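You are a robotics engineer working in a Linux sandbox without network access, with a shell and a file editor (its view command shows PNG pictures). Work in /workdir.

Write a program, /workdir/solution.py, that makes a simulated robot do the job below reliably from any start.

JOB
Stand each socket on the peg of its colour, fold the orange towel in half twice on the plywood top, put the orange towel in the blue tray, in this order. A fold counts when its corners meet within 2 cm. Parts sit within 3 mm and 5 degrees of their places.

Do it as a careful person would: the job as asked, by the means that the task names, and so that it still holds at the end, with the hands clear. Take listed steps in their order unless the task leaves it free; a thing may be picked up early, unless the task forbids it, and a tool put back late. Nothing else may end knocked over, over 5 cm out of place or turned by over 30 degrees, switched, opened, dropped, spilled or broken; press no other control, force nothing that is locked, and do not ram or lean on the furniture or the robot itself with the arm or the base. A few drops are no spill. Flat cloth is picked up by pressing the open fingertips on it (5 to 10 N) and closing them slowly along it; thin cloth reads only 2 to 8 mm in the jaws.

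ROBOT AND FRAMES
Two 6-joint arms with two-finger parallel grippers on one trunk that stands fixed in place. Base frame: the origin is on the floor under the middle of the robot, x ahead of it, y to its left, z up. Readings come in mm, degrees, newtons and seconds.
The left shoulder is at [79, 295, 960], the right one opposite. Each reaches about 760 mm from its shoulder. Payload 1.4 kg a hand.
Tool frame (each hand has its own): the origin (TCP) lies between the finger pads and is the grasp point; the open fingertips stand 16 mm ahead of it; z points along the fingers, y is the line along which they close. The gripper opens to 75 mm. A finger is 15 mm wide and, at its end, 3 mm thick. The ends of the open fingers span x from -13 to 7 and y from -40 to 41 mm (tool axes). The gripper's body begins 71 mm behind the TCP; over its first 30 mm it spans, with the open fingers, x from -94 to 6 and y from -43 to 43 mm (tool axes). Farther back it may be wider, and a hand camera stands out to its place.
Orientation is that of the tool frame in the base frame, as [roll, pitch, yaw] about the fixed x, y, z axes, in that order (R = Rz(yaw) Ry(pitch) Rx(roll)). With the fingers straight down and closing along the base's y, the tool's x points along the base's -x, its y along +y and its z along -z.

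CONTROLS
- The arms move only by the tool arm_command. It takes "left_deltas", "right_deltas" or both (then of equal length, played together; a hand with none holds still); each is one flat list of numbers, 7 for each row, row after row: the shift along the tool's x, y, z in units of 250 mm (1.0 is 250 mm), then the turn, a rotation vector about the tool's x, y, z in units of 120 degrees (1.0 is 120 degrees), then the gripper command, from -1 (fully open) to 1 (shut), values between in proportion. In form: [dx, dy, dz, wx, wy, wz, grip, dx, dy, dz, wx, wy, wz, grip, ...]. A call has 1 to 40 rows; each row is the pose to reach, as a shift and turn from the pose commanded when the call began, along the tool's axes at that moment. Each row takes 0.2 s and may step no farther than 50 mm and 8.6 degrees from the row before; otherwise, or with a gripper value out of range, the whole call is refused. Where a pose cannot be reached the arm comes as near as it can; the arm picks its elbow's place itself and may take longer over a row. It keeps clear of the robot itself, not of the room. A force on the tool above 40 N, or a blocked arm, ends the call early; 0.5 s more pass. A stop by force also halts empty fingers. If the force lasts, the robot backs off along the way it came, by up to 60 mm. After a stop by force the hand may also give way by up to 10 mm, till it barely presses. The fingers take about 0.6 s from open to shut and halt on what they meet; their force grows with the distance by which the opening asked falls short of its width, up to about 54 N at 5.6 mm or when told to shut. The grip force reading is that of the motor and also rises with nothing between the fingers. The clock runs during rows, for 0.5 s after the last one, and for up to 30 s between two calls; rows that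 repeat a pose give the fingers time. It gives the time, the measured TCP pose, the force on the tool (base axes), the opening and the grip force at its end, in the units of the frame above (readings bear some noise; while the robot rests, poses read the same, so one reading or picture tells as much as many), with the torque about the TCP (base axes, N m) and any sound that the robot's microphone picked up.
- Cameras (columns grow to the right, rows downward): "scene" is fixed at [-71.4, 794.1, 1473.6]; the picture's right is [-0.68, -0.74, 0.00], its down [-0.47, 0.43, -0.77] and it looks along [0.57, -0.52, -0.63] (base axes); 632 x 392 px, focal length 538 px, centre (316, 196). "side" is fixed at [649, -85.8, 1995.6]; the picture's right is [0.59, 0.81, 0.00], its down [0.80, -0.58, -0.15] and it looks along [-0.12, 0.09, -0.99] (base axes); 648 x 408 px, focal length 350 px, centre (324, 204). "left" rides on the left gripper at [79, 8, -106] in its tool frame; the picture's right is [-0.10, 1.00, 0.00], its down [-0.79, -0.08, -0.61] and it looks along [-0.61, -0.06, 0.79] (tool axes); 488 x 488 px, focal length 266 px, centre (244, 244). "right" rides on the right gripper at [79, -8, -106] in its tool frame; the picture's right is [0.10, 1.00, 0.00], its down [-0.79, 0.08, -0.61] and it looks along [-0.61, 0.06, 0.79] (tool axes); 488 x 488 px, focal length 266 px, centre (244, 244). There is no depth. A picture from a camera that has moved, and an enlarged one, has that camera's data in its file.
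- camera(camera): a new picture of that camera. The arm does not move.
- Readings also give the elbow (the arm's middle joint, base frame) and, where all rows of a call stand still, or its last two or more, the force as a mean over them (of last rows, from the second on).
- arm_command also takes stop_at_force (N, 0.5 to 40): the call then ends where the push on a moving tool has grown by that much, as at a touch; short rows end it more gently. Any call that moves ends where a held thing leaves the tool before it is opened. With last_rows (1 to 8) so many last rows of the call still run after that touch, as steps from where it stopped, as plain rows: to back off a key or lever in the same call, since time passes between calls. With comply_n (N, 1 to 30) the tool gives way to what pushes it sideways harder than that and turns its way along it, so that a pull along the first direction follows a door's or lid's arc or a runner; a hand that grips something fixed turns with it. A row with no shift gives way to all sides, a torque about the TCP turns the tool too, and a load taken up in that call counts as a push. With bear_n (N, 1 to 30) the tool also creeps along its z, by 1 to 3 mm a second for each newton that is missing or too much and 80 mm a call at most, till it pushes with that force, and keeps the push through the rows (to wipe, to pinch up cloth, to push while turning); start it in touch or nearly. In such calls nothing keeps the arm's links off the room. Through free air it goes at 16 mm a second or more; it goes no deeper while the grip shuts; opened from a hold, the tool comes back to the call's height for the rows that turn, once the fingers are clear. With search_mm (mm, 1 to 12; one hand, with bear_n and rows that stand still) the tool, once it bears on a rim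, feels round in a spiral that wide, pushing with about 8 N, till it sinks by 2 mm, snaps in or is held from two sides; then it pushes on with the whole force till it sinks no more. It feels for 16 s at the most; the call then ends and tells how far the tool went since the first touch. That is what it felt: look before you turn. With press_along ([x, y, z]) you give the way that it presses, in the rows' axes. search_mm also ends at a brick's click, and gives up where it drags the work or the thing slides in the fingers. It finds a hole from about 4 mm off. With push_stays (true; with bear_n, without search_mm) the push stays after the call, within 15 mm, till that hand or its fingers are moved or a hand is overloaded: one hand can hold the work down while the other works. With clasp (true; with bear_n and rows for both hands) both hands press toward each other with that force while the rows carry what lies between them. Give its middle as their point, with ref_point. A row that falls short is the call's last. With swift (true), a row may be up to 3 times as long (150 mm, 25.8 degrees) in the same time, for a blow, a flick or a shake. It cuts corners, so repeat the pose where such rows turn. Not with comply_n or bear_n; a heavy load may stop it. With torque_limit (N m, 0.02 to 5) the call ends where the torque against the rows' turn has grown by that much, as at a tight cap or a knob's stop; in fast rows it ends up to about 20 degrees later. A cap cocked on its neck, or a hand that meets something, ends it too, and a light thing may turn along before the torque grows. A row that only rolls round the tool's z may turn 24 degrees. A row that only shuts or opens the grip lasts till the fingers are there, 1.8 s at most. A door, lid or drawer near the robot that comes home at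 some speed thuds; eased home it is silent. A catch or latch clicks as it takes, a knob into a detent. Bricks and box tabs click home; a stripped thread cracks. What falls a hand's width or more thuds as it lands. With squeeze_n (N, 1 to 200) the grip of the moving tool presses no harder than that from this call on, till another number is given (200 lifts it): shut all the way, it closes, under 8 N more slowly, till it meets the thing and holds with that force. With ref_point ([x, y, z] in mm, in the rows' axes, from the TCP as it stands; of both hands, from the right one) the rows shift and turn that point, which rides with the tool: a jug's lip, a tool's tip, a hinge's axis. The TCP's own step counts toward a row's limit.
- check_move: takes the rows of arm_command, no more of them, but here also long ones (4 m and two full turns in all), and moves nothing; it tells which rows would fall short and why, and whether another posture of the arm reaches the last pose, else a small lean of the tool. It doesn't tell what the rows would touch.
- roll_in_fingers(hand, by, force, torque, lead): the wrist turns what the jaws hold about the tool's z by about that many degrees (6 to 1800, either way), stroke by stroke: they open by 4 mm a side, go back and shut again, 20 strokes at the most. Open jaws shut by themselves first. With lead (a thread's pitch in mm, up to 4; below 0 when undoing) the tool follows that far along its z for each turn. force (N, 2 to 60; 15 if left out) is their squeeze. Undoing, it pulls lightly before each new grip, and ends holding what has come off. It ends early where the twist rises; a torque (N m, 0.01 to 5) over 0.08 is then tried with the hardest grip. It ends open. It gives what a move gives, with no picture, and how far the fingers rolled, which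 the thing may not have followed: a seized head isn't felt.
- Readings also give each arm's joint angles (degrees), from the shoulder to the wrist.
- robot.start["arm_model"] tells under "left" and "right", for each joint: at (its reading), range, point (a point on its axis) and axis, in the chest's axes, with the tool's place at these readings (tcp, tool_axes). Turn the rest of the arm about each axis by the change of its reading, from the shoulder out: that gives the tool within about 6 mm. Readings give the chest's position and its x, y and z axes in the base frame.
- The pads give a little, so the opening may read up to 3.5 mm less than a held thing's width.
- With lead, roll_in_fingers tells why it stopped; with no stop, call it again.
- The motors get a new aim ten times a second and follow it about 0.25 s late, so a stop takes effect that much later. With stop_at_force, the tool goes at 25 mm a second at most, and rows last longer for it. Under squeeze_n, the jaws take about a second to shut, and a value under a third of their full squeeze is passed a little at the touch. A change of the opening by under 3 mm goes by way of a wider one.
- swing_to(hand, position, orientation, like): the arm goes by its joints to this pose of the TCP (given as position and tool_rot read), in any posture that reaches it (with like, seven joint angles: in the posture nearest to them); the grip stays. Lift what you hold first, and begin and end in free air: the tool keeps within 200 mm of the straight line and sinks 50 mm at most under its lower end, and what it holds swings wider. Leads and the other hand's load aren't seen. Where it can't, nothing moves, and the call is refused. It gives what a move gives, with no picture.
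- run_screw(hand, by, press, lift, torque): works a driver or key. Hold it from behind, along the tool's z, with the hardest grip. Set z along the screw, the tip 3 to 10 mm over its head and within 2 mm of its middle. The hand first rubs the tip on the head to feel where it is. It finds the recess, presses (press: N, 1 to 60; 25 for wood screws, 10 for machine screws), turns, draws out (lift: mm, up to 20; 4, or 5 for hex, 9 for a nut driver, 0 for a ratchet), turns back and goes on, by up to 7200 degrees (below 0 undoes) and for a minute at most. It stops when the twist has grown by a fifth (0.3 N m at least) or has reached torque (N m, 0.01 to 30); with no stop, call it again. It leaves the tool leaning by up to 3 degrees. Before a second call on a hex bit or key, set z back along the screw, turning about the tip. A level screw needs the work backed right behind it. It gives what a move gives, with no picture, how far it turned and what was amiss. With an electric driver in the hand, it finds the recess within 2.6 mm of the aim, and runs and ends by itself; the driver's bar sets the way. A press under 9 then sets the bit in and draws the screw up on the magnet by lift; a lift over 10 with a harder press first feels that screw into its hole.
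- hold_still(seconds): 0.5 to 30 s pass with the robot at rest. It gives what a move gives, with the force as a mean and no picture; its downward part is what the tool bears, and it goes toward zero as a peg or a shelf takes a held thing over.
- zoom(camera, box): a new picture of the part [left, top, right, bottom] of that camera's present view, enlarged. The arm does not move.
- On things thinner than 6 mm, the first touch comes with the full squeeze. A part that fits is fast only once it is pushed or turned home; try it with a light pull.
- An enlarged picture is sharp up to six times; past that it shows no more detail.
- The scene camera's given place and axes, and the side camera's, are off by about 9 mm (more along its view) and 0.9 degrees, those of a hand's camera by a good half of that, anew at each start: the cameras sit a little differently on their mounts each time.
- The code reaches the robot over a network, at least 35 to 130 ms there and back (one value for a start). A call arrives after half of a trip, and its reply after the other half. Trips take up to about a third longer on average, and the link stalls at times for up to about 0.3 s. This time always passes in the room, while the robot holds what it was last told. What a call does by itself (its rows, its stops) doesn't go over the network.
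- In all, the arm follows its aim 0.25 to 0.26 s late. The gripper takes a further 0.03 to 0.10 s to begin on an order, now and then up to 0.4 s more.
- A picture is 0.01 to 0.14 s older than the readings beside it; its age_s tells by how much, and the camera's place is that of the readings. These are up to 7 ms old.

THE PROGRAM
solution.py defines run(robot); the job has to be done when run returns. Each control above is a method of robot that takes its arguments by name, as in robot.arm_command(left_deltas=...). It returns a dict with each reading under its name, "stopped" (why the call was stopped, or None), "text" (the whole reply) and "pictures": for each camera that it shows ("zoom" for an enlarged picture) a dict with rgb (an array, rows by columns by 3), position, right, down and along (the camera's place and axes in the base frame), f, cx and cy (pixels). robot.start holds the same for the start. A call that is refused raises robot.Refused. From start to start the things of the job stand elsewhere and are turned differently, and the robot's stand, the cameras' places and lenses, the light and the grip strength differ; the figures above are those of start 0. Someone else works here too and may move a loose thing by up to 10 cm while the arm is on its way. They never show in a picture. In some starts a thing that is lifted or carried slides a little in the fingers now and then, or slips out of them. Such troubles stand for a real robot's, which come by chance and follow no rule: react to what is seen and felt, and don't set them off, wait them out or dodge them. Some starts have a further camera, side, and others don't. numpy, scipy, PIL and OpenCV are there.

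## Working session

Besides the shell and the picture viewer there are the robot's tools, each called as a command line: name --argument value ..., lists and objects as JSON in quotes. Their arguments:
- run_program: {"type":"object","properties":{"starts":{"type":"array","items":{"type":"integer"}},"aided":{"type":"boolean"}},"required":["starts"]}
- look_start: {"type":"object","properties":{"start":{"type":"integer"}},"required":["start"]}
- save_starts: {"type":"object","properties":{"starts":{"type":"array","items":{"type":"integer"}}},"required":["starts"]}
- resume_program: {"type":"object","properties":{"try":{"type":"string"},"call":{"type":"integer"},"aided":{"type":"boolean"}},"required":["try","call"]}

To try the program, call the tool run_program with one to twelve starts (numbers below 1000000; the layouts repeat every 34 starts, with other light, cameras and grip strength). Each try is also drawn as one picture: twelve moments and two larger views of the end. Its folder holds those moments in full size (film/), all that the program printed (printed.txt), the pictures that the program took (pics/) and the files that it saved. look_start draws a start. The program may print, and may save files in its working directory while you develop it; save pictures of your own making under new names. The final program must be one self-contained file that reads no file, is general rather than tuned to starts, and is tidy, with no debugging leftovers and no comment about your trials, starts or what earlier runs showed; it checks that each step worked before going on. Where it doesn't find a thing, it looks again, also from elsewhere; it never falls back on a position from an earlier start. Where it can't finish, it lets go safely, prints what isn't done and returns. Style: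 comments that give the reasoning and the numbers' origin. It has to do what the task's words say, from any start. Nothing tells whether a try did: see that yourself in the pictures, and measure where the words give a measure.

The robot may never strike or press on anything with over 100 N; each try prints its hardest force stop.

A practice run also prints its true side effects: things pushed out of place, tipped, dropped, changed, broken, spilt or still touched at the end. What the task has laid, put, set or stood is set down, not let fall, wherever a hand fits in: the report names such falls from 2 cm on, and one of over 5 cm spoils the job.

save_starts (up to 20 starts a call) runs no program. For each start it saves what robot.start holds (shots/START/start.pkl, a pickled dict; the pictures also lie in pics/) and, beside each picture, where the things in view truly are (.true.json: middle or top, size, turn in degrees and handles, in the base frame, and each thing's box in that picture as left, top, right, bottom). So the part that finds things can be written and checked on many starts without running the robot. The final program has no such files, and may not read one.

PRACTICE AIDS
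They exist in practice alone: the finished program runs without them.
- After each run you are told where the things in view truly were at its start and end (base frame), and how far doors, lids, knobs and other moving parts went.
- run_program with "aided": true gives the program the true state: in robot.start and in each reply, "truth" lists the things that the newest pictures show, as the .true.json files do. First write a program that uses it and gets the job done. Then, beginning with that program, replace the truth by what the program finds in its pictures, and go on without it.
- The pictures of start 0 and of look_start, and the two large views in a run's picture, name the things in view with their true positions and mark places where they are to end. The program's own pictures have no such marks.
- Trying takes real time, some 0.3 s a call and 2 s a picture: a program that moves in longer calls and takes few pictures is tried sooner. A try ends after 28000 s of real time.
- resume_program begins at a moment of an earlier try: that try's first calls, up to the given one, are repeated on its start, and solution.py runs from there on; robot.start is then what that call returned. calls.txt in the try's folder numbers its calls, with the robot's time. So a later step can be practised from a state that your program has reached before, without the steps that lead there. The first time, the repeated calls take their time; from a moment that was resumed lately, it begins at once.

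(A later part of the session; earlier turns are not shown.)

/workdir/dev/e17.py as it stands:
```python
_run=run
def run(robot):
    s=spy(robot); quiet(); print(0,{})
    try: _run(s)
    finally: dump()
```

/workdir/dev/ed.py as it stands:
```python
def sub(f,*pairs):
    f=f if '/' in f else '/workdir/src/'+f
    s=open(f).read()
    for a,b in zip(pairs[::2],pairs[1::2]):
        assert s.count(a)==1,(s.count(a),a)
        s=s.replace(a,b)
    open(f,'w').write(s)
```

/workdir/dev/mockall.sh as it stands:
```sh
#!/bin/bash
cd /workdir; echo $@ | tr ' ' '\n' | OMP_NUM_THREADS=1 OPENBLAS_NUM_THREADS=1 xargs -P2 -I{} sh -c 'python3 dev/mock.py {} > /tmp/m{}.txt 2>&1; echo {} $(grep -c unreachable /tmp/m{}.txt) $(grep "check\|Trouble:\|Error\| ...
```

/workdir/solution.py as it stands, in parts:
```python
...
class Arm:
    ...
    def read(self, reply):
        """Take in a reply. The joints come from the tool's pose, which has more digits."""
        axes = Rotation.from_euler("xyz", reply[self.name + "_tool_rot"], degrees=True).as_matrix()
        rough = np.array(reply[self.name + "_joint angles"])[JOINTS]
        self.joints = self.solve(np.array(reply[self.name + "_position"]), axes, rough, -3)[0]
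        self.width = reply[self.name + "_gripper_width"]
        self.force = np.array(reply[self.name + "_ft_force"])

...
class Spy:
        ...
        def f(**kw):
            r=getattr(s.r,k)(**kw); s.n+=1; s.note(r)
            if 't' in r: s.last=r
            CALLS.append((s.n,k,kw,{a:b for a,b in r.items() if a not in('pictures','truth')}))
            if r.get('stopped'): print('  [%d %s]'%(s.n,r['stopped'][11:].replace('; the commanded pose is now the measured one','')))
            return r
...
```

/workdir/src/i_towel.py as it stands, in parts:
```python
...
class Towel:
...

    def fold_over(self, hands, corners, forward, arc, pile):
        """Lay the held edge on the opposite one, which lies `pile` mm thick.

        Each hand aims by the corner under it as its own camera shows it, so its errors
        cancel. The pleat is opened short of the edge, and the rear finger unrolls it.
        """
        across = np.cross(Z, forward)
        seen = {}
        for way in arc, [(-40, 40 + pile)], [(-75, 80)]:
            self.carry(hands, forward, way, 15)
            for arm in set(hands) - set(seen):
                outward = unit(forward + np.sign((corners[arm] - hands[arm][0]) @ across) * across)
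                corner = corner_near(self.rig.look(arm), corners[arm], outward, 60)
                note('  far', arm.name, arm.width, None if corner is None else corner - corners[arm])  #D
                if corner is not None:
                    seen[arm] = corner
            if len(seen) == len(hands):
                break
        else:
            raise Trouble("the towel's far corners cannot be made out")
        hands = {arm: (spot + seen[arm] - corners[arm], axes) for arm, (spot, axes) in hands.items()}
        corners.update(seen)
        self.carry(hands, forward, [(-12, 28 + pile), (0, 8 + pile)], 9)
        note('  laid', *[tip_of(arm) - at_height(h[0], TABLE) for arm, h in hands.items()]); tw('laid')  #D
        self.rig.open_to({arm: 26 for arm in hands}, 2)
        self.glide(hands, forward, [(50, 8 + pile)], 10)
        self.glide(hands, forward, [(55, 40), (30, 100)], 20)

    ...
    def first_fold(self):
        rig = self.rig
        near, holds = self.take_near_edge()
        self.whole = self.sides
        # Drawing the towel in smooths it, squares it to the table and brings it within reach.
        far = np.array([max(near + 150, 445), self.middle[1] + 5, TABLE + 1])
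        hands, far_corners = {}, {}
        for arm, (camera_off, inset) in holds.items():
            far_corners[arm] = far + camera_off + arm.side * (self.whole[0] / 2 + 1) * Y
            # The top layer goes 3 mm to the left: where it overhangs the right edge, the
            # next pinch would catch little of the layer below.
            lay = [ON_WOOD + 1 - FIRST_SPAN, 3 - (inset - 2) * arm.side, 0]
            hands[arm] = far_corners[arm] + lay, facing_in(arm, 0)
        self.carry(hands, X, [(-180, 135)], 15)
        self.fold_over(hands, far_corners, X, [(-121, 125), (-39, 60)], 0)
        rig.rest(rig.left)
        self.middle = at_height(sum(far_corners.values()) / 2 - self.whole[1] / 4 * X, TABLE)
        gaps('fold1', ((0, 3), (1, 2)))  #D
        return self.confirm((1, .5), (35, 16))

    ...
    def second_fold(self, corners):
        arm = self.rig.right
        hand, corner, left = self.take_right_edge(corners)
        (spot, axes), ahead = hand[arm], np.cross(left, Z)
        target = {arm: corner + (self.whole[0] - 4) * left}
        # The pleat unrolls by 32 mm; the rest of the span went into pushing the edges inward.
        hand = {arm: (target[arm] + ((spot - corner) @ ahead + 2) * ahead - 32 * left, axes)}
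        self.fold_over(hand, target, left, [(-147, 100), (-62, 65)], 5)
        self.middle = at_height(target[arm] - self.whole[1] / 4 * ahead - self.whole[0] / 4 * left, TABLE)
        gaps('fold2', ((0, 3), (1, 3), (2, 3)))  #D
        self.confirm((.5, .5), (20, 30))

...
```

```bash
cd /workdir && cat > dev/q4.py <<'E'
import sys,re,glob,os,numpy as np
np.set_printoptions(precision=2,suppress=True,linewidth=200)
def vecs(l): return [np.array(x.split(),float) for x in re.findall(r'\[([^\[\],]*)\]',l)]
R=[]
for d in sorted(glob.glob('/workdir/runs/0[12]*_start*')):
    if not os.path.exists(d+'/out.txt'): continue
    name=os.path.basename(d); T=open(d+'/out.txt').read().splitlines()
    far=[l for l in T if 'far right' in l and 'None' not in l]
    g=[l for l in T if 'GAP fold2' in l]
    if len(far)<2 or not g: continue
    src=open(d+'/solution.py').read()
    m=re.search(r'hand = \{arm: \(target.*',src)
    co=[l for l in T if ' corner ' in l and 'None' not in l]
    la=[l for l in T if '   laid' in l][-1]; pi=[l for l in T if 'pinch right' in l and int(l.split()[0])<int(far[-1].split()[0])][-1]
    G=vecs(g[0]); f=vecs(far[-1])[0]; g1=vecs([l for l in T if 'GAP fold1' in l][0])
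    print(name,'far',f[:2],'corner',vecs(co[-1])[0][:2] if co else '','pinch',vecs(pi)[0][:2],far[-1].split()[3],'laid',vecs(la)[0],'gap',((G[1]+G[2]-G[0])/2)[:2], m.group(0)[40:90] if m else '')
    if int(name[:3])>=21 and name[9:] not in('151','158'): R.append(np.r_[((G[1]+G[2]-G[0])/2)[:2],f[:2],vecs(co[-1])[0][:2],vecs(pi)[0][:2],vecs(la)[0],float(far[-1].split()[3]),int(name[:3])-21])
R=np.array(R)
for k in 0,1:
    A=np.c_[np.ones(len(R)),R[:,[2+k,4+k,6+k,8+k,11,12]]]
    c=np.linalg.lstsq(A,R[:,k],rcond=None)[0]; r=R[:,k]-A@c
    print(c,np.sqrt(np.diag(np.linalg.inv(A.T@A)))*r.std(),R[:,k].std(),r.std())
E
python3 dev/q4.py | tail -n 62 | cut -c1-200 | tr -s ' '
```

```text
015_start94 far [-0. 1.3] corner [ 0.6 -3.1] pinch [-4.5 2.6] 4.5 laid [ 0.3 -0.5 14.6] gap [ 1. -6.] 
015_start95 far [0.3 0.2] corner [-2.1 5.7] pinch [2.8 3.2] 2.6 laid [ 2.6 1. 12.5] gap [ 24. -157.] 
015_start96 far [-0.4 -0.8] corner [2.9 3.6] pinch [-4.6 1.7] 4.3 laid [ 3.6 1.5 13.4] gap [-4.5 -1. ] 
015_start97 far [-0.5 0.5] corner [ 3.8 -0.6] pinch [-8.3 -3.1] 1.6 laid [ 3.8 1.7 14.7] gap [ 57. -122.5] 
016_start100 far [0.2 1.2] corner [-3. 0.2] pinch [-1.8 1.5] 4.0 laid [-0.3 1. 13.5] gap [-6.5 3.5] @ ahead - 1) * ahead - 41 * left, axes)}
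016_start101 far [0.6 0.3] corner [-2.6 -2.8] pinch [-4.2 1.9] 4.7 laid [-1.8 -3.9 10. ] gap [-7. -2.5] @ ahead - 1) * ahead - 41 * left, axes)}
016_start102 far [-3.8 1. ] corner [-3.5 1.4] pinch [-2.5 1.6] 4.6 laid [-1.7 -2. 13.1] gap [-10. -25.] @ ahead - 1) * ahead - 41 * left, axes)}
016_start103 far [-1.1 1.1] corner [-2.3 -0.7] pinch [-3.2 4.9] 5.6 laid [ 2.2 1.7 14. ] gap [-9. 3.] @ ahead - 1) * ahead - 41 * left, axes)}
016_start104 far [-2.9 -9.4] corner [-0.5 -1.8] pinch [-2.3 3.1] 4.5 laid [-0.7 -0.1 10.9] gap [-1.5 1. ] @ ahead - 1) * ahead - 41 * left, axes)}
016_start105 far [ 0.1 -15.5] corner [-4.6 1. ] pinch [-2.8 3.5] 3.7 laid [ 0.5 0.2 13. ] gap [-7. 0.] @ ahead - 1) * ahead - 41 * left, axes)}
016_start106 far [0.5 1.4] corner [-5.1 4.1] pinch [-5.4 2.6] 5.0 laid [ 2.5 2.4 25.3] gap [1. 3.5] @ ahead - 1) * ahead - 41 * left, axes)}
016_start107 far [-4. -5.3] corner [0.9 1.1] pinch [-4. -0.4] 4.5 laid [ 0.8 0.1 13.1] gap [-8.5 -5. ] @ ahead - 1) * ahead - 41 * left, axes)}
016_start108 far [-0.1 -3.1] corner [-5. 1.1] pinch [-1. 4.2] 4.3 laid [-1.2 -0.3 13.3] gap [-1.5 -3. ] @ ahead - 1) * ahead - 41 * left, axes)}
016_start109 far [ 0.4 -15.6] corner [-4.1 0.3] pinch [-5.1 2.8] 4.2 laid [ 0. -0.1 14.2] gap [-3.5 -7. ] @ ahead - 1) * ahead - 41 * left, axes)}
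016_start98 far [-1.5 -0.6] corner [0.1 0.9] pinch [-5.4 1.3] 4.7 laid [-1.2 0.6 14.9] gap [-5. 0.] @ ahead - 1) * ahead - 41 * left, axes)}
016_start99 far [ 4.5 -11.3] corner [ 1.7 -1.4] pinch [-3.6 3.9] 4.2 laid [-0.8 -1.4 13.5] gap [-7.5 -2.5] @ ahead - 1) * ahead - 41 * left, axes)}
017_start110 far [0.6 0.8] corner [0.1 0.4] pinch [-1.9 0.9] 4.2 laid [-0.7 -0.3 15.4] gap [-5.5 1.5] @ ahead + 1) * ahead - (VAR['open2'] - 9) * left, 
017_start111 far [ 1.4 14.1] corner [-3.3 -0.7] pinch [-3.4 -0.4] 5.5 laid [-1.1 -1.7 15.7] gap [2. 0.5] @ ahead + 1) * ahead - (VAR['open2'] - 9) * left, 
017_start112 far [14.8 11.5] corner [-4.7 -6.2] pinch [-0.1 6.5] 7.4 laid [-1.5 -0. 14.6] gap [ 8.5 -16.5] @ ahead + 1) * ahead - (VAR['open2'] - 9) * left, 
017_start113 far [1.4 9. ] corner [-1.8 0.5] pinch [-6.4 -1.2] 6.0 laid [-1.4 -0.4 12.3] gap [ 0. -4.5] @ ahead + 1) * ahead - (VAR['open2'] - 9) * left, 
017_start114 far [-0.6 -0.8] corner [3. 0.1] pinch [-3.5 2.6] 3.8 laid [-2.1 -3.1 15.1] gap [-8. 1.5] @ ahead + 1) * ahead - (VAR['open2'] - 9) * left, 
017_start115 far [ 3.4 12.4] corner [-0.4 -0.1] pinch [-3.7 -0.2] 4.3 laid [ 3.7 -1. 14.1] gap [ 6. -8.5] @ ahead + 1) * ahead - (VAR['open2'] - 9) * left, 
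017_start116 far [ 0.6 15.3] corner [-1.6 -0.8] pinch [-3.1 0.7] 5.3 laid [-1.4 -3.4 13.9] gap [-1.5 -7. ] @ ahead + 1) * ahead - (VAR['open2'] - 9) * left, 
017_start117 far [ 3. 11.5] corner [-4.6 -0.1] pinch [-4.2 0.3] 4.3 laid [-4.1 0.1 11. ] gap [ 0. -6.] @ ahead + 1) * ahead - (VAR['open2'] - 9) * left, 
017_start118 far [ 1.5 11.7] corner [-0.6 1.6] pinch [-2.3 2.1] 4.0 laid [ 0.3 0.3 15.3] gap [-3.5 -3. ] @ ahead + 1) * ahead - (VAR['open2'] - 9) * left, 
017_start119 far [ 1.9 10.2] corner [-2.6 1.2] pinch [-4. -0.] 4.2 laid [-1.8 -0. 14.2] gap [-1. -1.] @ ahead + 1) * ahead - (VAR['open2'] - 9) * left, 
017_start121 far [ 0.2 11.8] corner [0.6 0.5] pinch [-2.2 -1.1] 4.8 laid [-0.9 -1. 14.1] gap [ 2.5 -5.5] @ ahead + 1) * ahead - (VAR['open2'] - 9) * left, 
017_start132 far [-1.3 11.9] corner [0.7 3.6] pinch [-2.8 1.9] 4.2 laid [ 0.7 -0.8 15.1] gap [-1.5 -3. ] @ ahead + 1) * ahead - (VAR['open2'] - 9) * left, 
018_start136 far [1.9 8.3] corner [-5. -4.9] pinch [-3.2 0. ] 5.3 laid [-1.6 -2.2 13.7] gap [ 1. -6.] @ ahead + 1) * ahead - (50 - 9 - VAR['bias']) * le
018_start137 far [ 4.4 11. ] corner [-3.5 -1.4] pinch [-2.8 -0.1] 3.9 laid [-1.3 -3.8 12.3] gap [-3.5 5. ] @ ahead + 1) * ahead - (50 - 9 - VAR['bias']) * le
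018_start138 far [ 2.7 13.3] corner [-1.3 -2.2] pinch [-4.5 3.8] 10.4 laid [ 0.3 -0.5 14. ] gap [-20.5 -77. ] @ ahead + 1) * ahead - (50 - 9 - VAR['bias']) * le
018_start139 far [ 0. 11.8] corner [-1.6 0.8] pinch [-3.8 0. ] 5.3 laid [-0. -0.2 14.4] gap [-1.5 2.5] @ ahead + 1) * ahead - (50 - 9 - VAR['bias']) * le
018_start140 far [ 1.4 12.6] corner [-0.5 -3.4] pinch [-3.4 -0.9] 5.5 laid [-0.2 -1.1 14.5] gap [5. 3.] @ ahead + 1) * ahead - (50 - 9 - VAR['bias']) * le
018_start141 far [ 1.1 10.9] corner [1. 1.7] pinch [-8.3 -0.1] 4.8 laid [-1.6 -1.6 15.9] gap [-2.5 1.5] @ ahead + 1) * ahead - (50 - 9 - VAR['bias']) * le
018_start143 far [10.8 14.6] corner [-1.7 0.3] pinch [-3.7 7.3] 8.2 laid [-0.9 -0.3 13.7] gap [-36.5 -97.5] @ ahead + 1) * ahead - (50 - 9 - VAR['bias']) * le
018_start144 far [ 1.8 11.9] corner [-2. 0.8] pinch [-3. -0.5] 4.5 laid [-0.1 -2.3 13.9] gap [-0.5 0.5] @ ahead + 1) * ahead - (50 - 9 - VAR['bias']) * le
018_start145 far [ 0.2 14.7] corner [-2.3 1.3] pinch [-2.7 1.4] 4.7 laid [-0.4 -4.6 12.1] gap [3. 0.5] @ ahead + 1) * ahead - (50 - 9 - VAR['bias']) * le
018_start147 far [ 1.9 15.5] corner [-2.2 0.7] pinch [-4.8 -0.5] 5.0 laid [ 0.1 -1.9 14.4] gap [9. 2.5] @ ahead + 1) * ahead - (50 - 9 - VAR['bias']) * le
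021_start148 far [-3. 4.5] corner [ 4.1 -4.6] pinch [-2.5 0.2] 4.3 laid [ 2. -1.1 22.6] gap [-3.5 11. ] ner) @ ahead + 1) * ahead - (41 - VAR['bias']) * l
021_start149 far [2. 2.9] corner [ 0.8 -0.1] pinch [-1.2 1.8] 4.8 laid [ 0.6 -0.3 13.2] gap [2. 0.5] ner) @ ahead + 1) * ahead - (41 - VAR['bias']) * l
021_start150 far [-2.1 -0.6] corner [-4.2 0.1] pinch [-2.5 2.5] 5.3 laid [-0.6 -3.5 14.6] gap [-2. 1.5] ner) @ ahead + 1) * ahead - (41 - VAR['bias']) * l
021_start151 far [1.7 0.2] corner [ 1.1 -3.3] pinch [-3.6 11.4] 3.8 laid [ 1.1 0.7 13.2] gap [-14.5 -17.5] ner) @ ahead + 1) * ahead - (41 - VAR['bias']) * l
021_start152 far [ 4.9 -6.8] corner [0.8 0.5] pinch [-3.3 -0.3] 5.0 laid [-2.9 -3.2 13. ] gap [4.5 0. ] ner) @ ahead + 1) * ahead - (41 - VAR['bias']) * l
021_start153 far [-2.7 -2.5] corner [ 0.1 -0.9] pinch [-2.1 -0.6] 5.0 laid [ 1.2 -3.2 14.4] gap [-3.5 2. ] ner) @ ahead + 1) * ahead - (41 - VAR['bias']) * l
021_start154 far [-0.3 0.2] corner [-4.4 -5.5] pinch [-2.3 -1. ] 5.2 laid [-1.9 -4.2 12.5] gap [0. 4.5] ner) @ ahead + 1) * ahead - (41 - VAR['bias']) * l
021_start155 far [2. 4.1] corner [0.4 0.6] pinch [-5.5 9.7] 4.0 laid [-1.5 -2.1 14. ] gap [-4. -1.5] ner) @ ahead + 1) * ahead - (41 - VAR['bias']) * l
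021_start156 far [-3.2 -0.6] corner [ 2.3 -0.7] pinch [-2.1 1.1] 4.3 laid [ 1.8 1.9 14.4] gap [-3.5 6. ] ner) @ ahead + 1) * ahead - (41 - VAR['bias']) * l
021_start157 far [2. 1.7] corner [ 1.7 -2. ] pinch [-3.1 -0.3] 4.4 laid [-1.4 -2.3 13.5] gap [-2. 4.5] ner) @ ahead + 1) * ahead - (41 - VAR['bias']) * l
021_start158 far [ 1.2 -11.6] corner [ 1. -3.8] pinch [-4.5 1.4] 3.3 laid [ 0.7 1.5 14.8] gap [-15. 3.5] ner) @ ahead + 1) * ahead - (41 - VAR['bias']) * l
021_start159 far [0.6 2.8] corner [0.5 0.7] pinch [-6.9 7.1] 4.2 laid [ 0.6 -2.2 12.7] gap [-3. 2.] ner) @ ahead + 1) * ahead - (41 - VAR['bias']) * l
022_start160 far [-2.3 5.6] corner [-2.6 -4. ] pinch [-4.1 2.2] 4.6 laid [ 3.3 0.7 13.9] gap [0. 1.5] ner) @ ahead + 2) * ahead - 32 * left, axes)}
022_start161 far [0.8 4.1] corner [-2.5 -8. ] pinch [-5.3 1.1] 6.5 laid [-0.8 -1.4 12.9] gap [ 0.5 -0.5] ner) @ ahead + 2) * ahead - 32 * left, axes)}
022_start162 far [-2.2 3.1] corner [-1.1 -2.2] pinch [-3. 2.4] 5.0 laid [ 1. -0.1 16.4] gap [-0.5 4. ] ner) @ ahead + 2) * ahead - 32 * left, axes)}
022_start163 far [-0.4 0.5] corner [-4.2 -3.5] pinch [-4.3 1.3] 4.7 laid [-0.4 -1.6 11.5] gap [-2.5 3. ] ner) @ ahead + 2) * ahead - 32 * left, axes)}
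022_start164 far [-1.2 4.5] corner [-3.3 -5.1] pinch [-2.6 1. ] 4.6 laid [ 1.9 -0.2 12.9] gap [3.5 3. ] ner) @ ahead + 2) * ahead - 32 * left, axes)}
022_start166 far [-4.9 4.5] corner [1.1 1.1] pinch [-4.1 0.9] 4.5 laid [-2.8 -3.3 13.2] gap [-8. 5.5] ner) @ ahead + 2) * ahead - 32 * left, axes)}
022_start167 far [ 2.9 -0.5] corner [-3.7 -2.4] pinch [-1.9 1.8] 4.6 laid [ 1.1 -2.8 12.1] gap [ 6. -4.5] ner) @ ahead + 2) * ahead - 32 * left, axes)}
022_start168 far [-1. 0.3] corner [-5.5 -2.6] pinch [-0.9 1.6] 4.2 laid [-0.6 0.3 14.7] gap [-1. 7.5] ner) @ ahead + 2) * ahead - 32 * left, axes)}
022_start169 far [-1.3 2.5] corner [-3.5 -1.3] pinch [-2.7 1.2] 6.0 laid [ 2.2 -0.2 16.4] gap [5.5 9. ] ner) @ ahead + 2) * ahead - 32 * left, axes)}
022_start185 far [-1.6 -2.7] corner [-2.9 -5.4] pinch [-5.1 1.7] 5.2 laid [-1.4 -0.8 12. ] gap [-2. 1.5] ner) @ ahead + 2) * ahead - 32 * left, axes)}
[-7.29 1.14 -0.12 0.73 0.85 1.78 1.68] [2.39 0.13 0.14 0.2 0.18 0.5 0.74] 3.4578714551006664 1.2259455536626125
[ 8.96 0.46 0.26 -0.89 0.72 -0.56 -1.26] [5.71 0.24 0.32 0.31 0.44 1.23 1.49] 3.561863978312479 2.7698923777004114
```

```bash
cd /workdir && cat dev/ed.py && python3 - <<'E'
exec(open('/workdir/dev/ed.py').read())
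sub('src/i_towel.py',
'''    def fold_over(self, hands, corners, forward, arc, pile):
        """Lay the held edge on the opposite one, which lies `pile` mm thick.

        Each hand aims by the corner under it as its own camera shows it, so its errors
        cancel. The pleat is opened short of the edge, and the rear finger unrolls it.
        """''',
'''    def fold_over(self, hands, corners, forward, arc, pile=0, doubt=0):
        """Lay the held edge on the opposite one, which lies `pile` mm thick.

        Each hand aims by the corner under it as its own camera shows it, so its errors
        cancel. Of a corner's shift, the share `doubt` is put down to the camera, up to
        10 mm. The pleat is opened short of the edge, and the rear finger unrolls it.
        """''',
'''                    seen[arm] = corner
''','''                    seen[arm] = corner - np.clip((corner - corners[arm]) * doubt, -10, 10)
''',
'''[(-121, 125), (-39, 60)], 0)''','''[(-121, 125), (-39, 60)])''',
'''        # The pleat unrolls by 32 mm; the rest of the span went into pushing the edges inward.
        hand = {arm: (target[arm] + ((spot - corner) @ ahead + 2) * ahead - 32 * left, axes)}
        self.fold_over(hand, target, left, [(-147, 100), (-62, 65)], 5)
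''','''        # The pleat unrolls by 34 mm; the rest of the span went into pushing the edges inward.
        hand = {arm: (target[arm] + ((spot - corner) @ ahead + 1) * ahead - 34 * left, axes)}
        # This corner lies 19 cm ahead of the camera, so an error in its height shows mainly in x.
        self.fold_over(hand, target, left, [(-147, 100), (-62, 65)], pile=5, doubt=(.9, .5, 0))
''')
E
bash dev/mk.sh e17.py; bash dev/mockall.sh 22 23 2>&1 | tail -5
```

```text
def sub(f,*pairs):
    f=f if '/' in f else '/workdir/src/'+f
    s=open(f).read()
    for a,b in zip(pairs[::2],pairs[1::2]):
        assert s.count(a)==1,(s.count(a),a)
        s=s.replace(a,b)
    open(f,'w').write(s)
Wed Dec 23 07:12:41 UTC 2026
22 0 126 check {0, 1, 2, 3, 4, 5, 6} 212 inside [394.4 215.7 245.9 422.6] 234 inside [-36.7 -27.6 -37.4 -28. ]
23 0 127 check {0, 1, 2, 3, 4, 5, 6} 213 inside [486.8 307.5 291.6 472.9] 235 inside [-35.2 -46.6 -35.3 -47.2]
```

```bash
cd /workdir && python3 - <<'E'
exec(open('/workdir/dev/ed.py').read())
sub('src/i_towel.py','doubt=(.9, .5, 0)','doubt=(.9, .2, 0)','unrolls by 34 mm','unrolls by 35 mm','- 34 * left','- 35 * left')
E
bash dev/mk.sh e17.py
```

```text
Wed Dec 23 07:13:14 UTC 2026
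```

run_program --starts '[209,210,211,212,213,214,215,216,217,218,219,220]'

```text
start 209: the program ran to its end; ended at 577 s after 370 calls; force stops 0; side effects: none; picture: runs/024_start209/film.png
truly, at the start (base frame, mm): orange banded socket middle [442.0, 241.0, 754.0], turned 121.0 degrees; purple banded socket middle [446.0, 399.0, 754.0], turned -100.0 degrees; yellow banded socket middle [395.0, 208.0, 754.0], turned -178.0 degrees; green banded socket middle [574.0, 497.0, 754.0], turned 84.0 degrees; blue banded socket middle [449.0, 168.0, 754.0], turned 169.0 degrees; red banded socket middle [382.0, 436.0, 754.0], turned -177.0 degrees; white banded socket middle [443.0, 499.0, 754.0], turned 2.0 degrees; orange towel middle [530.0, -35.0, 736.0], its own corners [[350.0, 129.0, 736.0], [395.0, -238.0, 736.0], [710.0, -200.0, 736.0], [664.0, 167.0, 736.0]], 99% lying open; plywood top top [580.0, -20.0, 735.0], turned -90.0 degrees; blue tray top [564.0, -414.0, 739.0], turned -75.0 degrees
truly, at the end (base frame, mm): orange banded socket middle [554.0, 428.0, 766.0], turned 145.0 degrees; purple banded socket middle [554.0, 394.0, 766.0], turned -102.0 degrees; yellow banded socket middle [553.0, 359.0, 766.0], turned 167.0 degrees; green banded socket middle [553.0, 322.0, 766.0], turned 85.0 degrees; blue banded socket middle [554.0, 284.0, 766.0], turned -173.0 degrees; red banded socket middle [554.0, 245.0, 766.0], turned 130.0 degrees; white banded socket middle [554.0, 202.0, 766.0], turned -38.0 degrees; orange towel middle [557.0, -420.0, 743.0], its own corners [[606.0, -315.0, 741.0], [608.0, -312.0, 743.0], [606.0, -313.0, 745.0], [607.0, -317.0, 740.0]], 26% lying open; plywood top top [580.0,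 -20.0, 735.0], turned -90.0 degrees; blue tray top [564.0, -414.0, 739.0], turned -75.0 degrees; blue tray middle [564.0, -414.0, 750.0], turned -75.0 degrees

start 210: the program ran to its end; ended at 404 s after 251 calls; force stops 0; side effects: none; picture: runs/024_start210/film.png
truly, at the start (base frame, mm): orange banded socket middle [476.0, 207.0, 754.0], turned 57.0 degrees; purple banded socket middle [467.0, 310.0, 754.0], turned -86.0 degrees; yellow banded socket middle [485.0, 259.0, 754.0], turned 163.0 degrees; green banded socket middle [551.0, 442.0, 754.0], turned 42.0 degrees; blue banded socket middle [402.0, 256.0, 754.0], turned -127.0 degrees; red banded socket middle [530.0, 131.0, 754.0], turned 172.0 degrees; white banded socket middle [433.0, 120.0, 754.0], turned 86.0 degrees; orange towel middle [580.0, -85.0, 736.0], its own corners [[400.0, 79.0, 736.0], [445.0, -288.0, 736.0], [760.0, -250.0, 736.0], [714.0, 117.0, 736.0]], 99% lying open; plywood top top [630.0, -70.0, 735.0], turned -90.0 degrees; blue tray top [539.0, -454.0, 739.0], turned -90.0 degrees
truly, at the end (base frame, mm): orange banded socket middle [603.0, 380.0, 766.0], turned 79.0 degrees; purple banded socket middle [603.0, 344.0, 766.0], turned -83.0 degrees; yellow banded socket middle [604.0, 308.0, 766.0], turned 170.0 degrees; green banded socket middle [604.0, 272.0, 766.0], turned 23.0 degrees; blue banded socket middle [605.0, 234.0, 766.0], turned -121.0 degrees; red banded socket middle [604.0, 194.0, 766.0], turned 180.0 degrees; white banded socket middle [604.0, 152.0, 766.0], turned 95.0 degrees; orange towel middle [544.0, -460.0, 743.0], its own corners [[628.0, -378.0, 741.0], [627.0, -376.0, 743.0], [626.0, -378.0, 746.0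], [630.0, -382.0, 740.0]], 26% lying open; plywood top top [630.0, -70.0, 735.0], turned -90.0 degrees; blue tray top [539.0, -454.0, 739.0], turned -90.0 degrees; blue tray middle [539.0, -454.0, 750.0], turned -90.0 degrees

start 211: the program ran to its end; ended at 579 s after 389 calls; force stops 3, the hardest at 41 N; side effects: none; picture: runs/024_start211/film.png
truly, at the start (base frame, mm): orange banded socket middle [367.0, 231.0, 754.0], turned -172.0 degrees; purple banded socket middle [397.0, 293.0, 754.0], turned -173.0 degrees; yellow banded socket middle [439.0, 382.0, 754.0], turned 86.0 degrees; green banded socket middle [494.0, 339.0, 754.0], turned -60.0 degrees; blue banded socket middle [416.0, 119.0, 754.0], turned -133.0 degrees; red banded socket middle [466.0, 200.0, 754.0], turned -31.0 degrees; white banded socket middle [499.0, 432.0, 754.0], turned 178.0 degrees; orange towel middle [530.0, -135.0, 736.0], its own corners [[350.0, 29.0, 736.0], [394.0, -338.0, 736.0], [710.0, -300.0, 736.0], [664.0, 67.0, 736.0]], 99% lying open; plywood top top [580.0, -120.0, 735.0], turned -90.0 degrees; blue tray top [545.0, -523.0, 739.0], turned -106.0 degrees
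truly, at the end (base frame, mm): orange banded socket middle [554.0, 329.0, 766.0], turned 158.0 degrees; purple banded socket middle [554.0, 294.0, 766.0], turned -173.0 degrees; yellow banded socket middle [555.0, 259.0, 766.0], turned 68.0 degrees; green banded socket middle [554.0, 221.0, 766.0], turned 150.0 degrees; blue banded socket middle [554.0, 183.0, 766.0], turned -120.0 degrees; red banded socket middle [555.0, 145.0, 766.0], turned -45.0 degrees; white banded socket middle [554.0, 102.0, 766.0], turned 140.0 degrees; orange towel middle [544.0, -523.0, 743.0], its own corners [[646.0, -464.0, 742.0], [645.0, -461.0, 742.0], [643.0, -463.0, 745.0], [645.0, -467.0, 740.0]], 26% lying open; plywood top top [580.0, -120.0, 735.0], turned -90.0 degrees; blue tray top [545.0, -523.0, 739.0], turned -106.0 degrees; blue tray middle [545.0, -523.0, 750.0], turned -106.0 degrees; socket set leaflet middle [692.0, 292.0, 868.0], turned -91.0 degrees

start 212: the program ran to its end; ended at 384 s after 240 calls; force stops 0; side effects: none; picture: runs/024_start212/film.png
truly, at the start (base frame, mm): orange banded socket middle [468.0, 206.0, 754.0], turned 117.0 degrees; purple banded socket middle [366.0, 360.0, 754.0], turned 102.0 degrees; yellow banded socket middle [374.0, 275.0, 754.0], turned -30.0 degrees; green banded socket middle [470.0, 267.0, 754.0], turned -86.0 degrees; blue banded socket middle [414.0, 361.0, 754.0], turned -172.0 degrees; red banded socket middle [475.0, 484.0, 754.0], turned -53.0 degrees; white banded socket middle [414.0, 189.0, 754.0], turned -178.0 degrees; orange towel middle [530.0, -35.0, 736.0], its own corners [[350.0, 129.0, 736.0], [395.0, -238.0, 736.0], [710.0, -200.0, 736.0], [664.0, 167.0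, 736.0]], 99% lying open; plywood top top [580.0, -20.0, 735.0], turned -90.0 degrees; blue tray top [635.0, -409.0, 739.0], turned -102.0 degrees
truly, at the end (base frame, mm): orange banded socket middle [554.0, 429.0, 766.0], turned 145.0 degrees; purple banded socket middle [555.0, 395.0, 766.0], turned 103.0 degrees; yellow banded socket middle [554.0, 359.0, 766.0], turned -18.0 degrees; green banded socket middle [555.0, 322.0, 766.0], turned -79.0 degrees; blue banded socket middle [555.0, 284.0, 766.0], turned 176.0 degrees; red banded socket middle [555.0, 245.0, 766.0], turned -80.0 degrees; white banded socket middle [554.0, 202.0, 766.0], turned -171.0 degrees; orange towel middle [627.0, -418.0, 743.0], its own corners [[729.0, -362.0, 741.0], [732.0, -361.0, 742.0], [731.0, -364.0, 745.0], [731.0, -367.0, 740.0]], 26% lying open; plywood top top [580.0, -20.0, 735.0], turned -90.0 degrees; blue tray top [635.0, -410.0, 739.0], turned -102.0 degrees; blue tray middle [635.0, -410.0, 750.0], turned -102.0 degrees

start 213: the program ran to its end; ended at 406 s after 266 calls; force stops 0; side effects: none; picture: runs/024_start213/film.png
truly, at the start (base frame, mm): orange banded socket middle [365.0, 467.0, 754.0], turned 93.0 degrees; purple banded socket middle [314.0, 493.0, 754.0], turned -8.0 degrees; yellow banded socket middle [301.0, 263.0, 754.0], turned 93.0 degrees; green banded socket middle [419.0, 459.0, 754.0], turned 21.0 degrees; blue banded socket middle [416.0, 274.0, 754.0], turned 31.0 degrees; red banded socket middle [313.0, 361.0, 754.0], turned 26.0 degrees; white banded socket middle [350.0, 581.0, 754.0], turned -56.0 degrees; orange towel middle [480.0, 65.0, 736.0], its own corners [[300.0, 229.0,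 736.0], [345.0, -138.0, 736.0], [660.0, -100.0, 736.0], [614.0, 267.0, 736.0]], 99% lying open; plywood top top [530.0, 80.0, 735.0], turned -90.0 degrees; blue tray top [501.0, -339.0, 739.0], turned -64.0 degrees
truly, at the end (base frame, mm): orange banded socket middle [504.0, 530.0, 766.0], turned 90.0 degrees; purple banded socket middle [504.0, 495.0, 766.0], turned -36.0 degrees; yellow banded socket middle [504.0, 459.0, 766.0], turned 124.0 degrees; green banded socket middle [503.0, 422.0, 766.0], turned 13.0 degrees; blue banded socket middle [504.0, 385.0, 766.0], turned 46.0 degrees; red banded socket middle [504.0, 345.0, 766.0], turned -7.0 degrees; white banded socket middle [504.0, 302.0, 766.0], turned -100.0 degrees; orange towel middle [495.0, -343.0, 743.0], its own corners [[522.0, -232.0, 741.0], [526.0, -228.0, 742.0], [527.0, -230.0, 745.0], [526.0, -233.0, 740.0]], 26% lying open; plywood top top [530.0, 80.0, 735.0], turned -90.0 degrees; blue tray top [501.0, -339.0, 739.0], turned -64.0 degrees; blue tray middle [501.0, -339.0, 750.0], turned -64.0 degrees

start 214: the program ran to its end; ended at 376 s after 244 calls; force stops 0; side effects: none; picture: runs/024_start214/film.png
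truly, at the start (base frame, mm): orange banded socket middle [400.0, 396.0, 754.0], turned 91.0 degrees; purple banded socket middle [472.0, 356.0, 754.0], turned 7.0 degrees; yellow banded socket middle [467.0, 302.0, 754.0], turned 168.0 degrees; green banded socket middle [496.0, 251.0, 754.0], turned -159.0 degrees; blue banded socket middle [421.0, 354.0, 754.0], turned 10.0 degrees; red banded socket middle [355.0, 494.0, 754.0], turned 67.0 degrees; white banded socket middle [556.0, 492.0, 754.0], turned -85.0 degrees; orange towel middle [530.0, -35.0, 736.0], its own corners [[350.0, 129.0, 736.0], [395.0, -238.0, 736.0], [710.0, -200.0, 736.0], [664.0, 167.0, 736.0]], 99% lying open; plywood top top [580.0, -20.0, 735.0], turned -90.0 degrees; blue tray top [536.0, -414.0, 739.0], turned -92.0 degrees
truly, at the end (base frame, mm): orange banded socket middle [554.0, 430.0, 766.0], turned 89.0 degrees; purple banded socket middle [555.0, 395.0, 766.0], turned 9.0 degrees; yellow banded socket middle [554.0, 359.0, 766.0], turned 174.0 degrees; green banded socket middle [554.0, 322.0, 766.0], turned -149.0 degrees; blue banded socket middle [554.0, 284.0, 766.0], turned -1.0 degrees; red banded socket middle [555.0, 245.0, 766.0], turned 26.0 degrees; white banded socket middle [554.0, 202.0, 766.0], turned -118.0 degrees; orange towel middle [535.0, -428.0, 743.0], its own corners [[618.0, -345.0, 741.0], [618.0, -344.0, 742.0], [617.0, -347.0, 744.0], [621.0, -349.0, 740.0]], 26% lying open; plywood top top [580.0, -20.0, 735.0], turned -90.0 degrees; blue tray top [536.0, -414.0, 739.0], turned -92.0 degrees; blue tray middle [536.0, -414.0, 750.0], turned -92.0 degrees

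start 215: the program ran to its end; ended at 378 s after 265 calls; force stops 0; side effects: none; picture: runs/024_start215/film.png
truly, at the start (base frame, mm): orange banded socket middle [264.0, 437.0, 754.0], turned -132.0 degrees; purple banded socket middle [367.0, 566.0, 754.0], turned 80.0 degrees; yellow banded socket middle [350.0, 451.0, 754.0], turned -91.0 degrees; green banded socket middle [311.0, 475.0, 754.0], turned 173.0 degrees; blue banded socket middle [291.0, 226.0, 754.0], turned 66.0 degrees; red banded socket middle [343.0, 384.0, 754.0], turned 127.0 degrees; white banded socket middle [350.0, 245.0, 754.0], turned 53.0 degrees; orange towel middle [430.0, 15.0, 736.0], its own corners [[250.0, 179.0, 736.0], [295.0, -188.0, 736.0], [610.0, -150.0, 736.0], [564.0, 217.0, 736.0]], 99% lying open; plywood top top [480.0, 30.0, 735.0], turned -90.0 degrees; blue tray top [409.0, -361.0, 739.0], turned -92.0 degrees; blue tray middle [409.0, -361.0, 750.0], turned -92.0 degrees; socket set leaflet middle [624.0, 443.0, 868.0], turned -91.0 degrees
truly, at the end (base frame, mm): orange banded socket middle [454.0, 479.0, 766.0], turned -154.0 degrees; purple banded socket middle [455.0, 446.0, 766.0], turned 58.0 degrees; yellow banded socket middle [453.0, 409.0, 766.0], turned -103.0 degrees; green banded socket middle [453.0, 372.0, 766.0], turned 148.0 degrees; blue banded socket middle [454.0, 335.0, 766.0], turned 81.0 degrees; red banded socket middle [454.0, 295.0, 766.0], turned 111.0 degrees; white banded socket middle [454.0, 252.0, 766.0], turned 58.0 degrees; orange towel middle [401.0, -359.0, 743.0], its own corners [[478.0, -271.0, 741.0], [478.0, -269.0, 743.0], [476.0, -271.0, 745.0], [481.0, -275.0, 740.0]],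 26% lying open; plywood top top [480.0, 30.0, 735.0], turned -90.0 degrees; blue tray top [409.0, -361.0, 739.0], turned -92.0 degrees; blue tray middle [409.0, -361.0, 750.0], turned -92.0 degrees; socket set leaflet middle [624.0, 443.0, 868.0], turned -91.0 degrees

start 216: the program ran to its end; ended at 386 s after 239 calls; force stops 0; side effects: none; picture: runs/024_start216/film.png
truly, at the start (base frame, mm): orange banded socket middle [371.0, 387.0, 754.0], turned 134.0 degrees; purple banded socket middle [487.0, 313.0, 754.0], turned 173.0 degrees; yellow banded socket middle [390.0, 483.0, 754.0], turned 108.0 degrees; green banded socket middle [440.0, 357.0, 754.0], turned -110.0 degrees; blue banded socket middle [425.0, 417.0, 754.0], turned 152.0 degrees; red banded socket middle [396.0, 276.0, 754.0], turned -91.0 degrees; white banded socket middle [395.0, 178.0, 754.0], turned 176.0 degrees; orange towel middle [530.0, -35.0, 736.0], its own corners [[350.0, 129.0, 736.0], [395.0, -238.0, 736.0], [710.0, -200.0, 736.0], [664.0, 167.0, 736.0]], 99% lying open; plywood top top [580.0, -20.0, 735.0], turned -90.0 degrees; blue tray top [628.0, -422.0, 739.0], turned -109.0 degrees
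truly, at the end (base frame, mm): orange banded socket middle [554.0, 429.0, 766.0], turned 133.0 degrees; purple banded socket middle [554.0, 395.0, 766.0], turned -177.0 degrees; yellow banded socket middle [554.0, 359.0, 766.0], turned 86.0 degrees; green banded socket middle [554.0, 322.0, 766.0], turned -115.0 degrees; blue banded socket middle [554.0, 284.0, 766.0], turned 135.0 degrees; red banded socket middle [554.0, 245.0, 766.0], turned -87.0 degrees; white banded socket middle [554.0, 202.0, 766.0], turned -174.0 degrees; orange towel middle [622.0, -420.0, 743.0], its own corners [[730.0, -381.0, 741.0], [737.0, -384.0, 742.0], [735.0, -386.0, 744.0], [731.0, -387.0, 740.0]], 27% lying open; plywood top top [580.0, -20.0, 735.0], turned -90.0 degrees; blue tray top [628.0, -422.0, 739.0], turned -109.0 degrees; blue tray middle [628.0, -422.0, 750.0], turned -109.0 degrees

start 217: the program ran to its end; ended at 371 s after 247 calls; force stops 0; side effects: none; picture: runs/024_start217/film.png
truly, at the start (base frame, mm): orange banded socket middle [316.0, 132.0, 754.0], turned -158.0 degrees; purple banded socket middle [464.0, 455.0, 754.0], turned -102.0 degrees; yellow banded socket middle [396.0, 67.0, 754.0], turned 172.0 degrees; green banded socket middle [347.0, 277.0, 754.0], turned -147.0 degrees; blue banded socket middle [299.0, 283.0, 754.0], turned 110.0 degrees; red banded socket middle [345.0, 206.0, 754.0], turned -124.0 degrees; white banded socket middle [416.0, 125.0, 754.0], turned 115.0 degrees; orange towel middle [480.0, -135.0, 736.0], its own corners [[300.0, 29.0, 736.0], [344.0, -338.0, 736.0], [660.0, -300.0, 736.0], [614.0, 67.0, 736.0]], 99% lying open; plywood top top [530.0, -120.0, 735.0], turned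 -90.0 degrees; blue tray top [463.0, -527.0, 739.0], turned -103.0 degrees; blue tray middle [463.0, -527.0, 750.0], turned -103.0 degrees
truly, at the end (base frame, mm): orange banded socket middle [504.0, 329.0, 766.0], turned -121.0 degrees; purple banded socket middle [504.0, 295.0, 766.0], turned -121.0 degrees; yellow banded socket middle [503.0, 259.0, 766.0], turned -156.0 degrees; green banded socket middle [503.0, 222.0, 766.0], turned -153.0 degrees; blue banded socket middle [504.0, 184.0, 766.0], turned 78.0 degrees; red banded socket middle [504.0, 145.0, 766.0], turned -125.0 degrees; white banded socket middle [505.0, 102.0, 766.0], turned 119.0 degrees; orange towel middle [460.0, -525.0, 743.0], its own corners [[545.0, -447.0, 741.0], [551.0, -448.0, 742.0], [550.0, -450.0, 745.0], [548.0, -451.0, 740.0]], 26% lying open; plywood top top [530.0, -120.0, 735.0], turned -90.0 degrees; blue tray top [463.0, -527.0, 739.0], turned -103.0 degrees; blue tray middle [463.0, -527.0, 750.0], turned -103.0 degrees; socket set leaflet middle [677.0, 285.0, 868.0], turned -90.0 degrees

start 218: the program ran to its end; ended at 390 s after 250 calls; force stops 0; side effects: none; picture: runs/024_start218/film.png
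truly, at the start (base frame, mm): orange banded socket middle [444.0, 333.0, 754.0], turned -75.0 degrees; purple banded socket middle [408.0, 106.0, 754.0], turned 89.0 degrees; yellow banded socket middle [469.0, 260.0, 754.0], turned 16.0 degrees; green banded socket middle [478.0, 411.0, 754.0], turned 109.0 degrees; blue banded socket middle [453.0, 165.0, 754.0], turned -161.0 degrees; red banded socket middle [384.0, 347.0, 754.0], turned 74.0 degrees; white banded socket middle [366.0, 176.0, 754.0], turned 76.0 degrees; orange towel middle [530.0, -85.0, 736.0], its own corners [[350.0, 79.0, 736.0], [395.0, -288.0, 736.0], [710.0, -250.0, 736.0], [664.0, 117.0, 736.0]], 99% lying open; plywood top top [580.0, -70.0, 735.0], turned -90.0 degrees; blue tray top [531.0, -452.0, 739.0], turned -84.0 degrees
truly, at the end (base frame, mm): orange banded socket middle [554.0, 379.0, 766.0], turned -69.0 degrees; purple banded socket middle [555.0, 344.0, 766.0], turned 123.0 degrees; yellow banded socket middle [554.0, 309.0, 766.0], turned 23.0 degrees; green banded socket middle [555.0, 272.0, 766.0], turned 92.0 degrees; blue banded socket middle [555.0, 234.0, 766.0], turned -149.0 degrees; red banded socket middle [555.0, 195.0, 766.0], turned 60.0 degrees; white banded socket middle [554.0, 152.0, 766.0], turned 82.0 degrees; orange towel middle [532.0, -455.0, 743.0], its own corners [[604.0, -363.0, 742.0], [605.0, -361.0, 743.0], [604.0, -363.0, 745.0], [604.0, -366.0, 740.0]], 26% lying open; plywood top top [580.0, -70.0, 735.0], turned -90.0 degrees; blue tray top [531.0, -452.0, 739.0], turned -84.0 degrees; blue tray middle [531.0, -452.0, 750.0], turned -84.0 degrees

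start 219: the program ran to its end; ended at 519 s after 337 calls; force stops 0; side effects: none; picture: runs/024_start219/film.png
truly, at the start (base frame, mm): orange banded socket middle [375.0, 99.0, 754.0], turned 15.0 degrees; purple banded socket middle [406.0, 336.0, 754.0], turned 24.0 degrees; yellow banded socket middle [376.0, 149.0, 754.0], turned -79.0 degrees; green banded socket middle [432.0, 279.0, 754.0], turned 164.0 degrees; blue banded socket middle [473.0, 156.0, 754.0], turned -162.0 degrees; red banded socket middle [391.0, 218.0, 754.0], turned 33.0 degrees; white banded socket middle [440.0, 475.0, 754.0], turned -9.0 degrees; orange towel middle [530.0, -85.0, 736.0], its own corners [[350.0, 79.0, 736.0], [395.0, -288.0, 736.0], [710.0, -250.0, 736.0], [664.0, 117.0, 736.0]], 99% lying open; plywood top top [580.0, -70.0, 735.0], turned -90.0 degrees; blue tray top [484.0, -467.0, 739.0], turned -91.0 degrees; socket set leaflet middle [734.0, 335.0, 868.0], turned -90.0 degrees
truly, at the end (base frame, mm): orange banded socket middle [555.0, 378.0, 766.0], turned 57.0 degrees; purple banded socket middle [554.0, 344.0, 766.0], turned 23.0 degrees; yellow banded socket middle [554.0, 309.0, 766.0], turned -31.0 degrees; green banded socket middle [555.0, 272.0, 766.0], turned 165.0 degrees; blue banded socket middle [554.0, 234.0, 766.0], turned -151.0 degrees; red banded socket middle [554.0, 195.0, 766.0], turned 37.0 degrees; white banded socket middle [555.0, 153.0, 766.0], turned -52.0 degrees; orange towel middle [482.0, -467.0, 743.0], its own corners [[553.0, -375.0, 741.0], [556.0, -374.0, 742.0], [556.0, -376.0, 746.0], [556.0, -378.0, 740.0]], 26% lying open; plywood top top [580.0, -70.0, 735.0], turned -90.0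 degrees; blue tray top [484.0, -467.0, 739.0], turned -91.0 degrees; blue tray middle [484.0, -467.0, 750.0], turned -91.0 degrees

start 220: the program ran to its end; ended at 391 s after 261 calls; force stops 0; side effects: none; picture: runs/024_start220/film.png
truly, at the start (base frame, mm): orange banded socket middle [403.0, 542.0, 754.0], turned 162.0 degrees; purple banded socket middle [349.0, 279.0, 754.0], turned -16.0 degrees; yellow banded socket middle [431.0, 261.0, 754.0], turned -140.0 degrees; green banded socket middle [397.0, 182.0, 754.0], turned -163.0 degrees; blue banded socket middle [371.0, 365.0, 754.0], turned -144.0 degrees; red banded socket middle [426.0, 435.0, 754.0], turned -36.0 degrees; white banded socket middle [471.0, 511.0, 754.0], turned -59.0 degrees; orange towel middle [480.0, -35.0, 736.0], its own corners [[300.0, 129.0, 736.0], [345.0, -238.0, 736.0], [660.0, -200.0, 736.0], [614.0, 167.0, 736.0]], 99% lying open; plywood top top [530.0, -20.0, 735.0], turned -90.0 degrees; blue tray top [516.0, -402.0, 739.0], turned -79.0 degrees; socket set leaflet middle [653.0, 383.0, 868.0], turned -91.0 degrees
truly, at the end (base frame, mm): orange banded socket middle [504.0, 429.0, 766.0], turned 152.0 degrees; purple banded socket middle [504.0, 394.0, 766.0], turned 1.0 degrees; yellow banded socket middle [505.0, 360.0, 766.0], turned -126.0 degrees; green banded socket middle [504.0, 322.0, 766.0], turned -159.0 degrees; blue banded socket middle [505.0, 284.0, 766.0], turned -156.0 degrees; red banded socket middle [505.0, 244.0, 766.0], turned -64.0 degrees; white banded socket middle [504.0, 202.0, 766.0], turned -99.0 degrees; orange towel middle [509.0, -402.0, 743.0], its own corners [[565.0, -303.0, 741.0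], [571.0, -300.0, 742.0], [570.0, -300.0, 746.0], [568.0, -305.0, 740.0]], 27% lying open; plywood top top [530.0, -20.0, 735.0], turned -90.0 degrees; blue tray top [516.0, -402.0, 739.0], turned -79.0 degrees; blue tray middle [516.0, -402.0, 750.0], turned -79.0 degrees; socket set leaflet middle [653.0, 383.0, 868.0], turned -91.0 degrees
```

```bash
cd /workdir; grep -vE "hover|seat|  at |touch|pinch|towel|far |laid| w |tray|inside|scoop|room|corner|behind" runs/024_start211/out.txt | cut -c1-200
```

```text
0 {}
24 rail [7, 6, 6, 7, 7, 7, 6] [ 0.   0.1  0.1  0.9 -1.2  1.  -4.1  1.   4.8 -0.2 -0.3  0.   0.7] 0.26
28 survey 1 {} {4: (429, 1.0), 5: (504, 1.0), 0: (430, 1.0), 1: (491, 1.0), 3: (597, 0.9), 2: (582, 1.0), 6: (659, 0.7)}
34 orange held 20.9 [-2.1 -0.9  0.1] 1.0
44   down [ 4.5  0.7 10.2] [-4.6  1.   7.1]
47 swinging 1.47
  [52 row 6 (left hand): the force on the tool passed its limit at 40 N (the readings are from after the stop)]
52   down [-0.3  0.3 18. ] [ 0.8 -0.6  3.1]
  [57 row 6 (left hand): the force on the tool passed its limit at 40 N (the readings are from after the stop)]
57   down [-0.4  0.9 17.6] [ 0.1 -1.   1.4]
  [61 row 6 (left hand): the force on the tool passed its limit at 41 N (the readings are from after the stop)]
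61   down [-1.   0.5 16.3] [-0.2 -0.5  2. ]
69 purple held 20.9 [-1.9  1.1 -1.6] 0.94
76   down [-0.6  0.7 -0.2] [-2.9 -0.4  3.1]
86 yellow held 20.9 [-2.2  0.3  0.8] 0.97
91   down [ 0.2 -0.3 -0.1] [ 0.1 -0.9  1.4]
103 survey 1 {3: 1} {4: (430, 1.0), 5: (505, 1.0), 0: (590, 1.0), 3: (621, 0.7)}
109 blue held 25.6 [-0.5  0.4  1.3] 1.0
113   down [-0.7 -0.3 -0.1] [ 0.7 -0.1  1.5]
122 red held 30.2 [-6.5  0.5 -0.4] 0.98
  [123 row 9 (left hand): the held thing left the tool]
129 survey 1 {6: 2, 3: 1} {5: (502, 1.0), 0: (591, 1.0), 6: (611, 0.1), 3: (621, 0.7)}
135 red held 28.8 [-4.5 -0.1 -0.7] 1.0
142   down [-0.6 -0.4  4.3] [ 3.1 -0.9 -0.4]
148   down [-0.3 -0.9 -0.1] [-0.7  0.1  2.8]
161 check {1, 2, 4, 5}
167 orange held 20.5 [-2.1  0.8 -0.2] 0.94
174   down [-0.1 -0.1 -0.4] [-0.4  0.   0.9]
179 fallen 3 0.99 [471.5 373.1 747.2] [0.7 0.7 0. ] [ 0.  0. 19.]
188   shift (-27, 42) [411.2 364.1 735. ] 60
  [192 row 2 (left hand): the held thing left the tool]
192   fallen held 0.0 [ 5.9 -1.  18.9] [2.  0.1 0.4]
198 survey 1 {3: 1} {3: (622, 0.7)}
200 fallen 3 1.0 [477.8 369.  747.2] [0.6 0.8 0. ] [ 0.  0. 19.]
209   shift (-27, 42) [441.2 363.8 735. ] 90
213   fallen held 22.3 [-2.1 -0.5  7.4] [-0.2 -0.5  6.6]
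215   fallen put 21.2 [-3.  -0.7  9. ] [-1.5  0.4  7.9]
221 survey 1 {6: 2, 3: 1} {6: (611, 0.1), 3: (569, 0.9)}
223 fallen 3 0.89 [435.5 342.6 747.2] [0. 1. 0.] [ 0.  0. 19.]
227   swing 42 [441.2 363.8 735. ] 75
231   fallen held 23.8 [-0.4 -0.7 -1.7] [-0.8  0.4  1.8]
233   fallen put 23.8 [-2.5  0.8 -0.1] [-0.6 -0.7  1.1]
239 survey 1 {} {3: (564, 1.0)}
245 green held 23.4 [-1.6  0.6  0.4] 0.98
253   down [0.6 0.4 1.8] [ 0.  -1.   0.6]
264 survey 3 {} {6: (658, 1.0)}
270 white held 32.8 [-2.3 -0.4  0.1] 1.0
274   down [-0.7 -0.1 -0.7] [ 1.3 -0.1 -0.2]
283 check {0, 1, 2, 3, 4, 5, 6}
304 cal [3, 1, 2, 3, 2, 1, 1] [-0.  -0.1 -0.  -1.3  1.3  3.2  3.1  0.3 -8.2  0.1 -0.1  0.1 -0.9] 0.38
310 swinging 1.48
The job is done.
```

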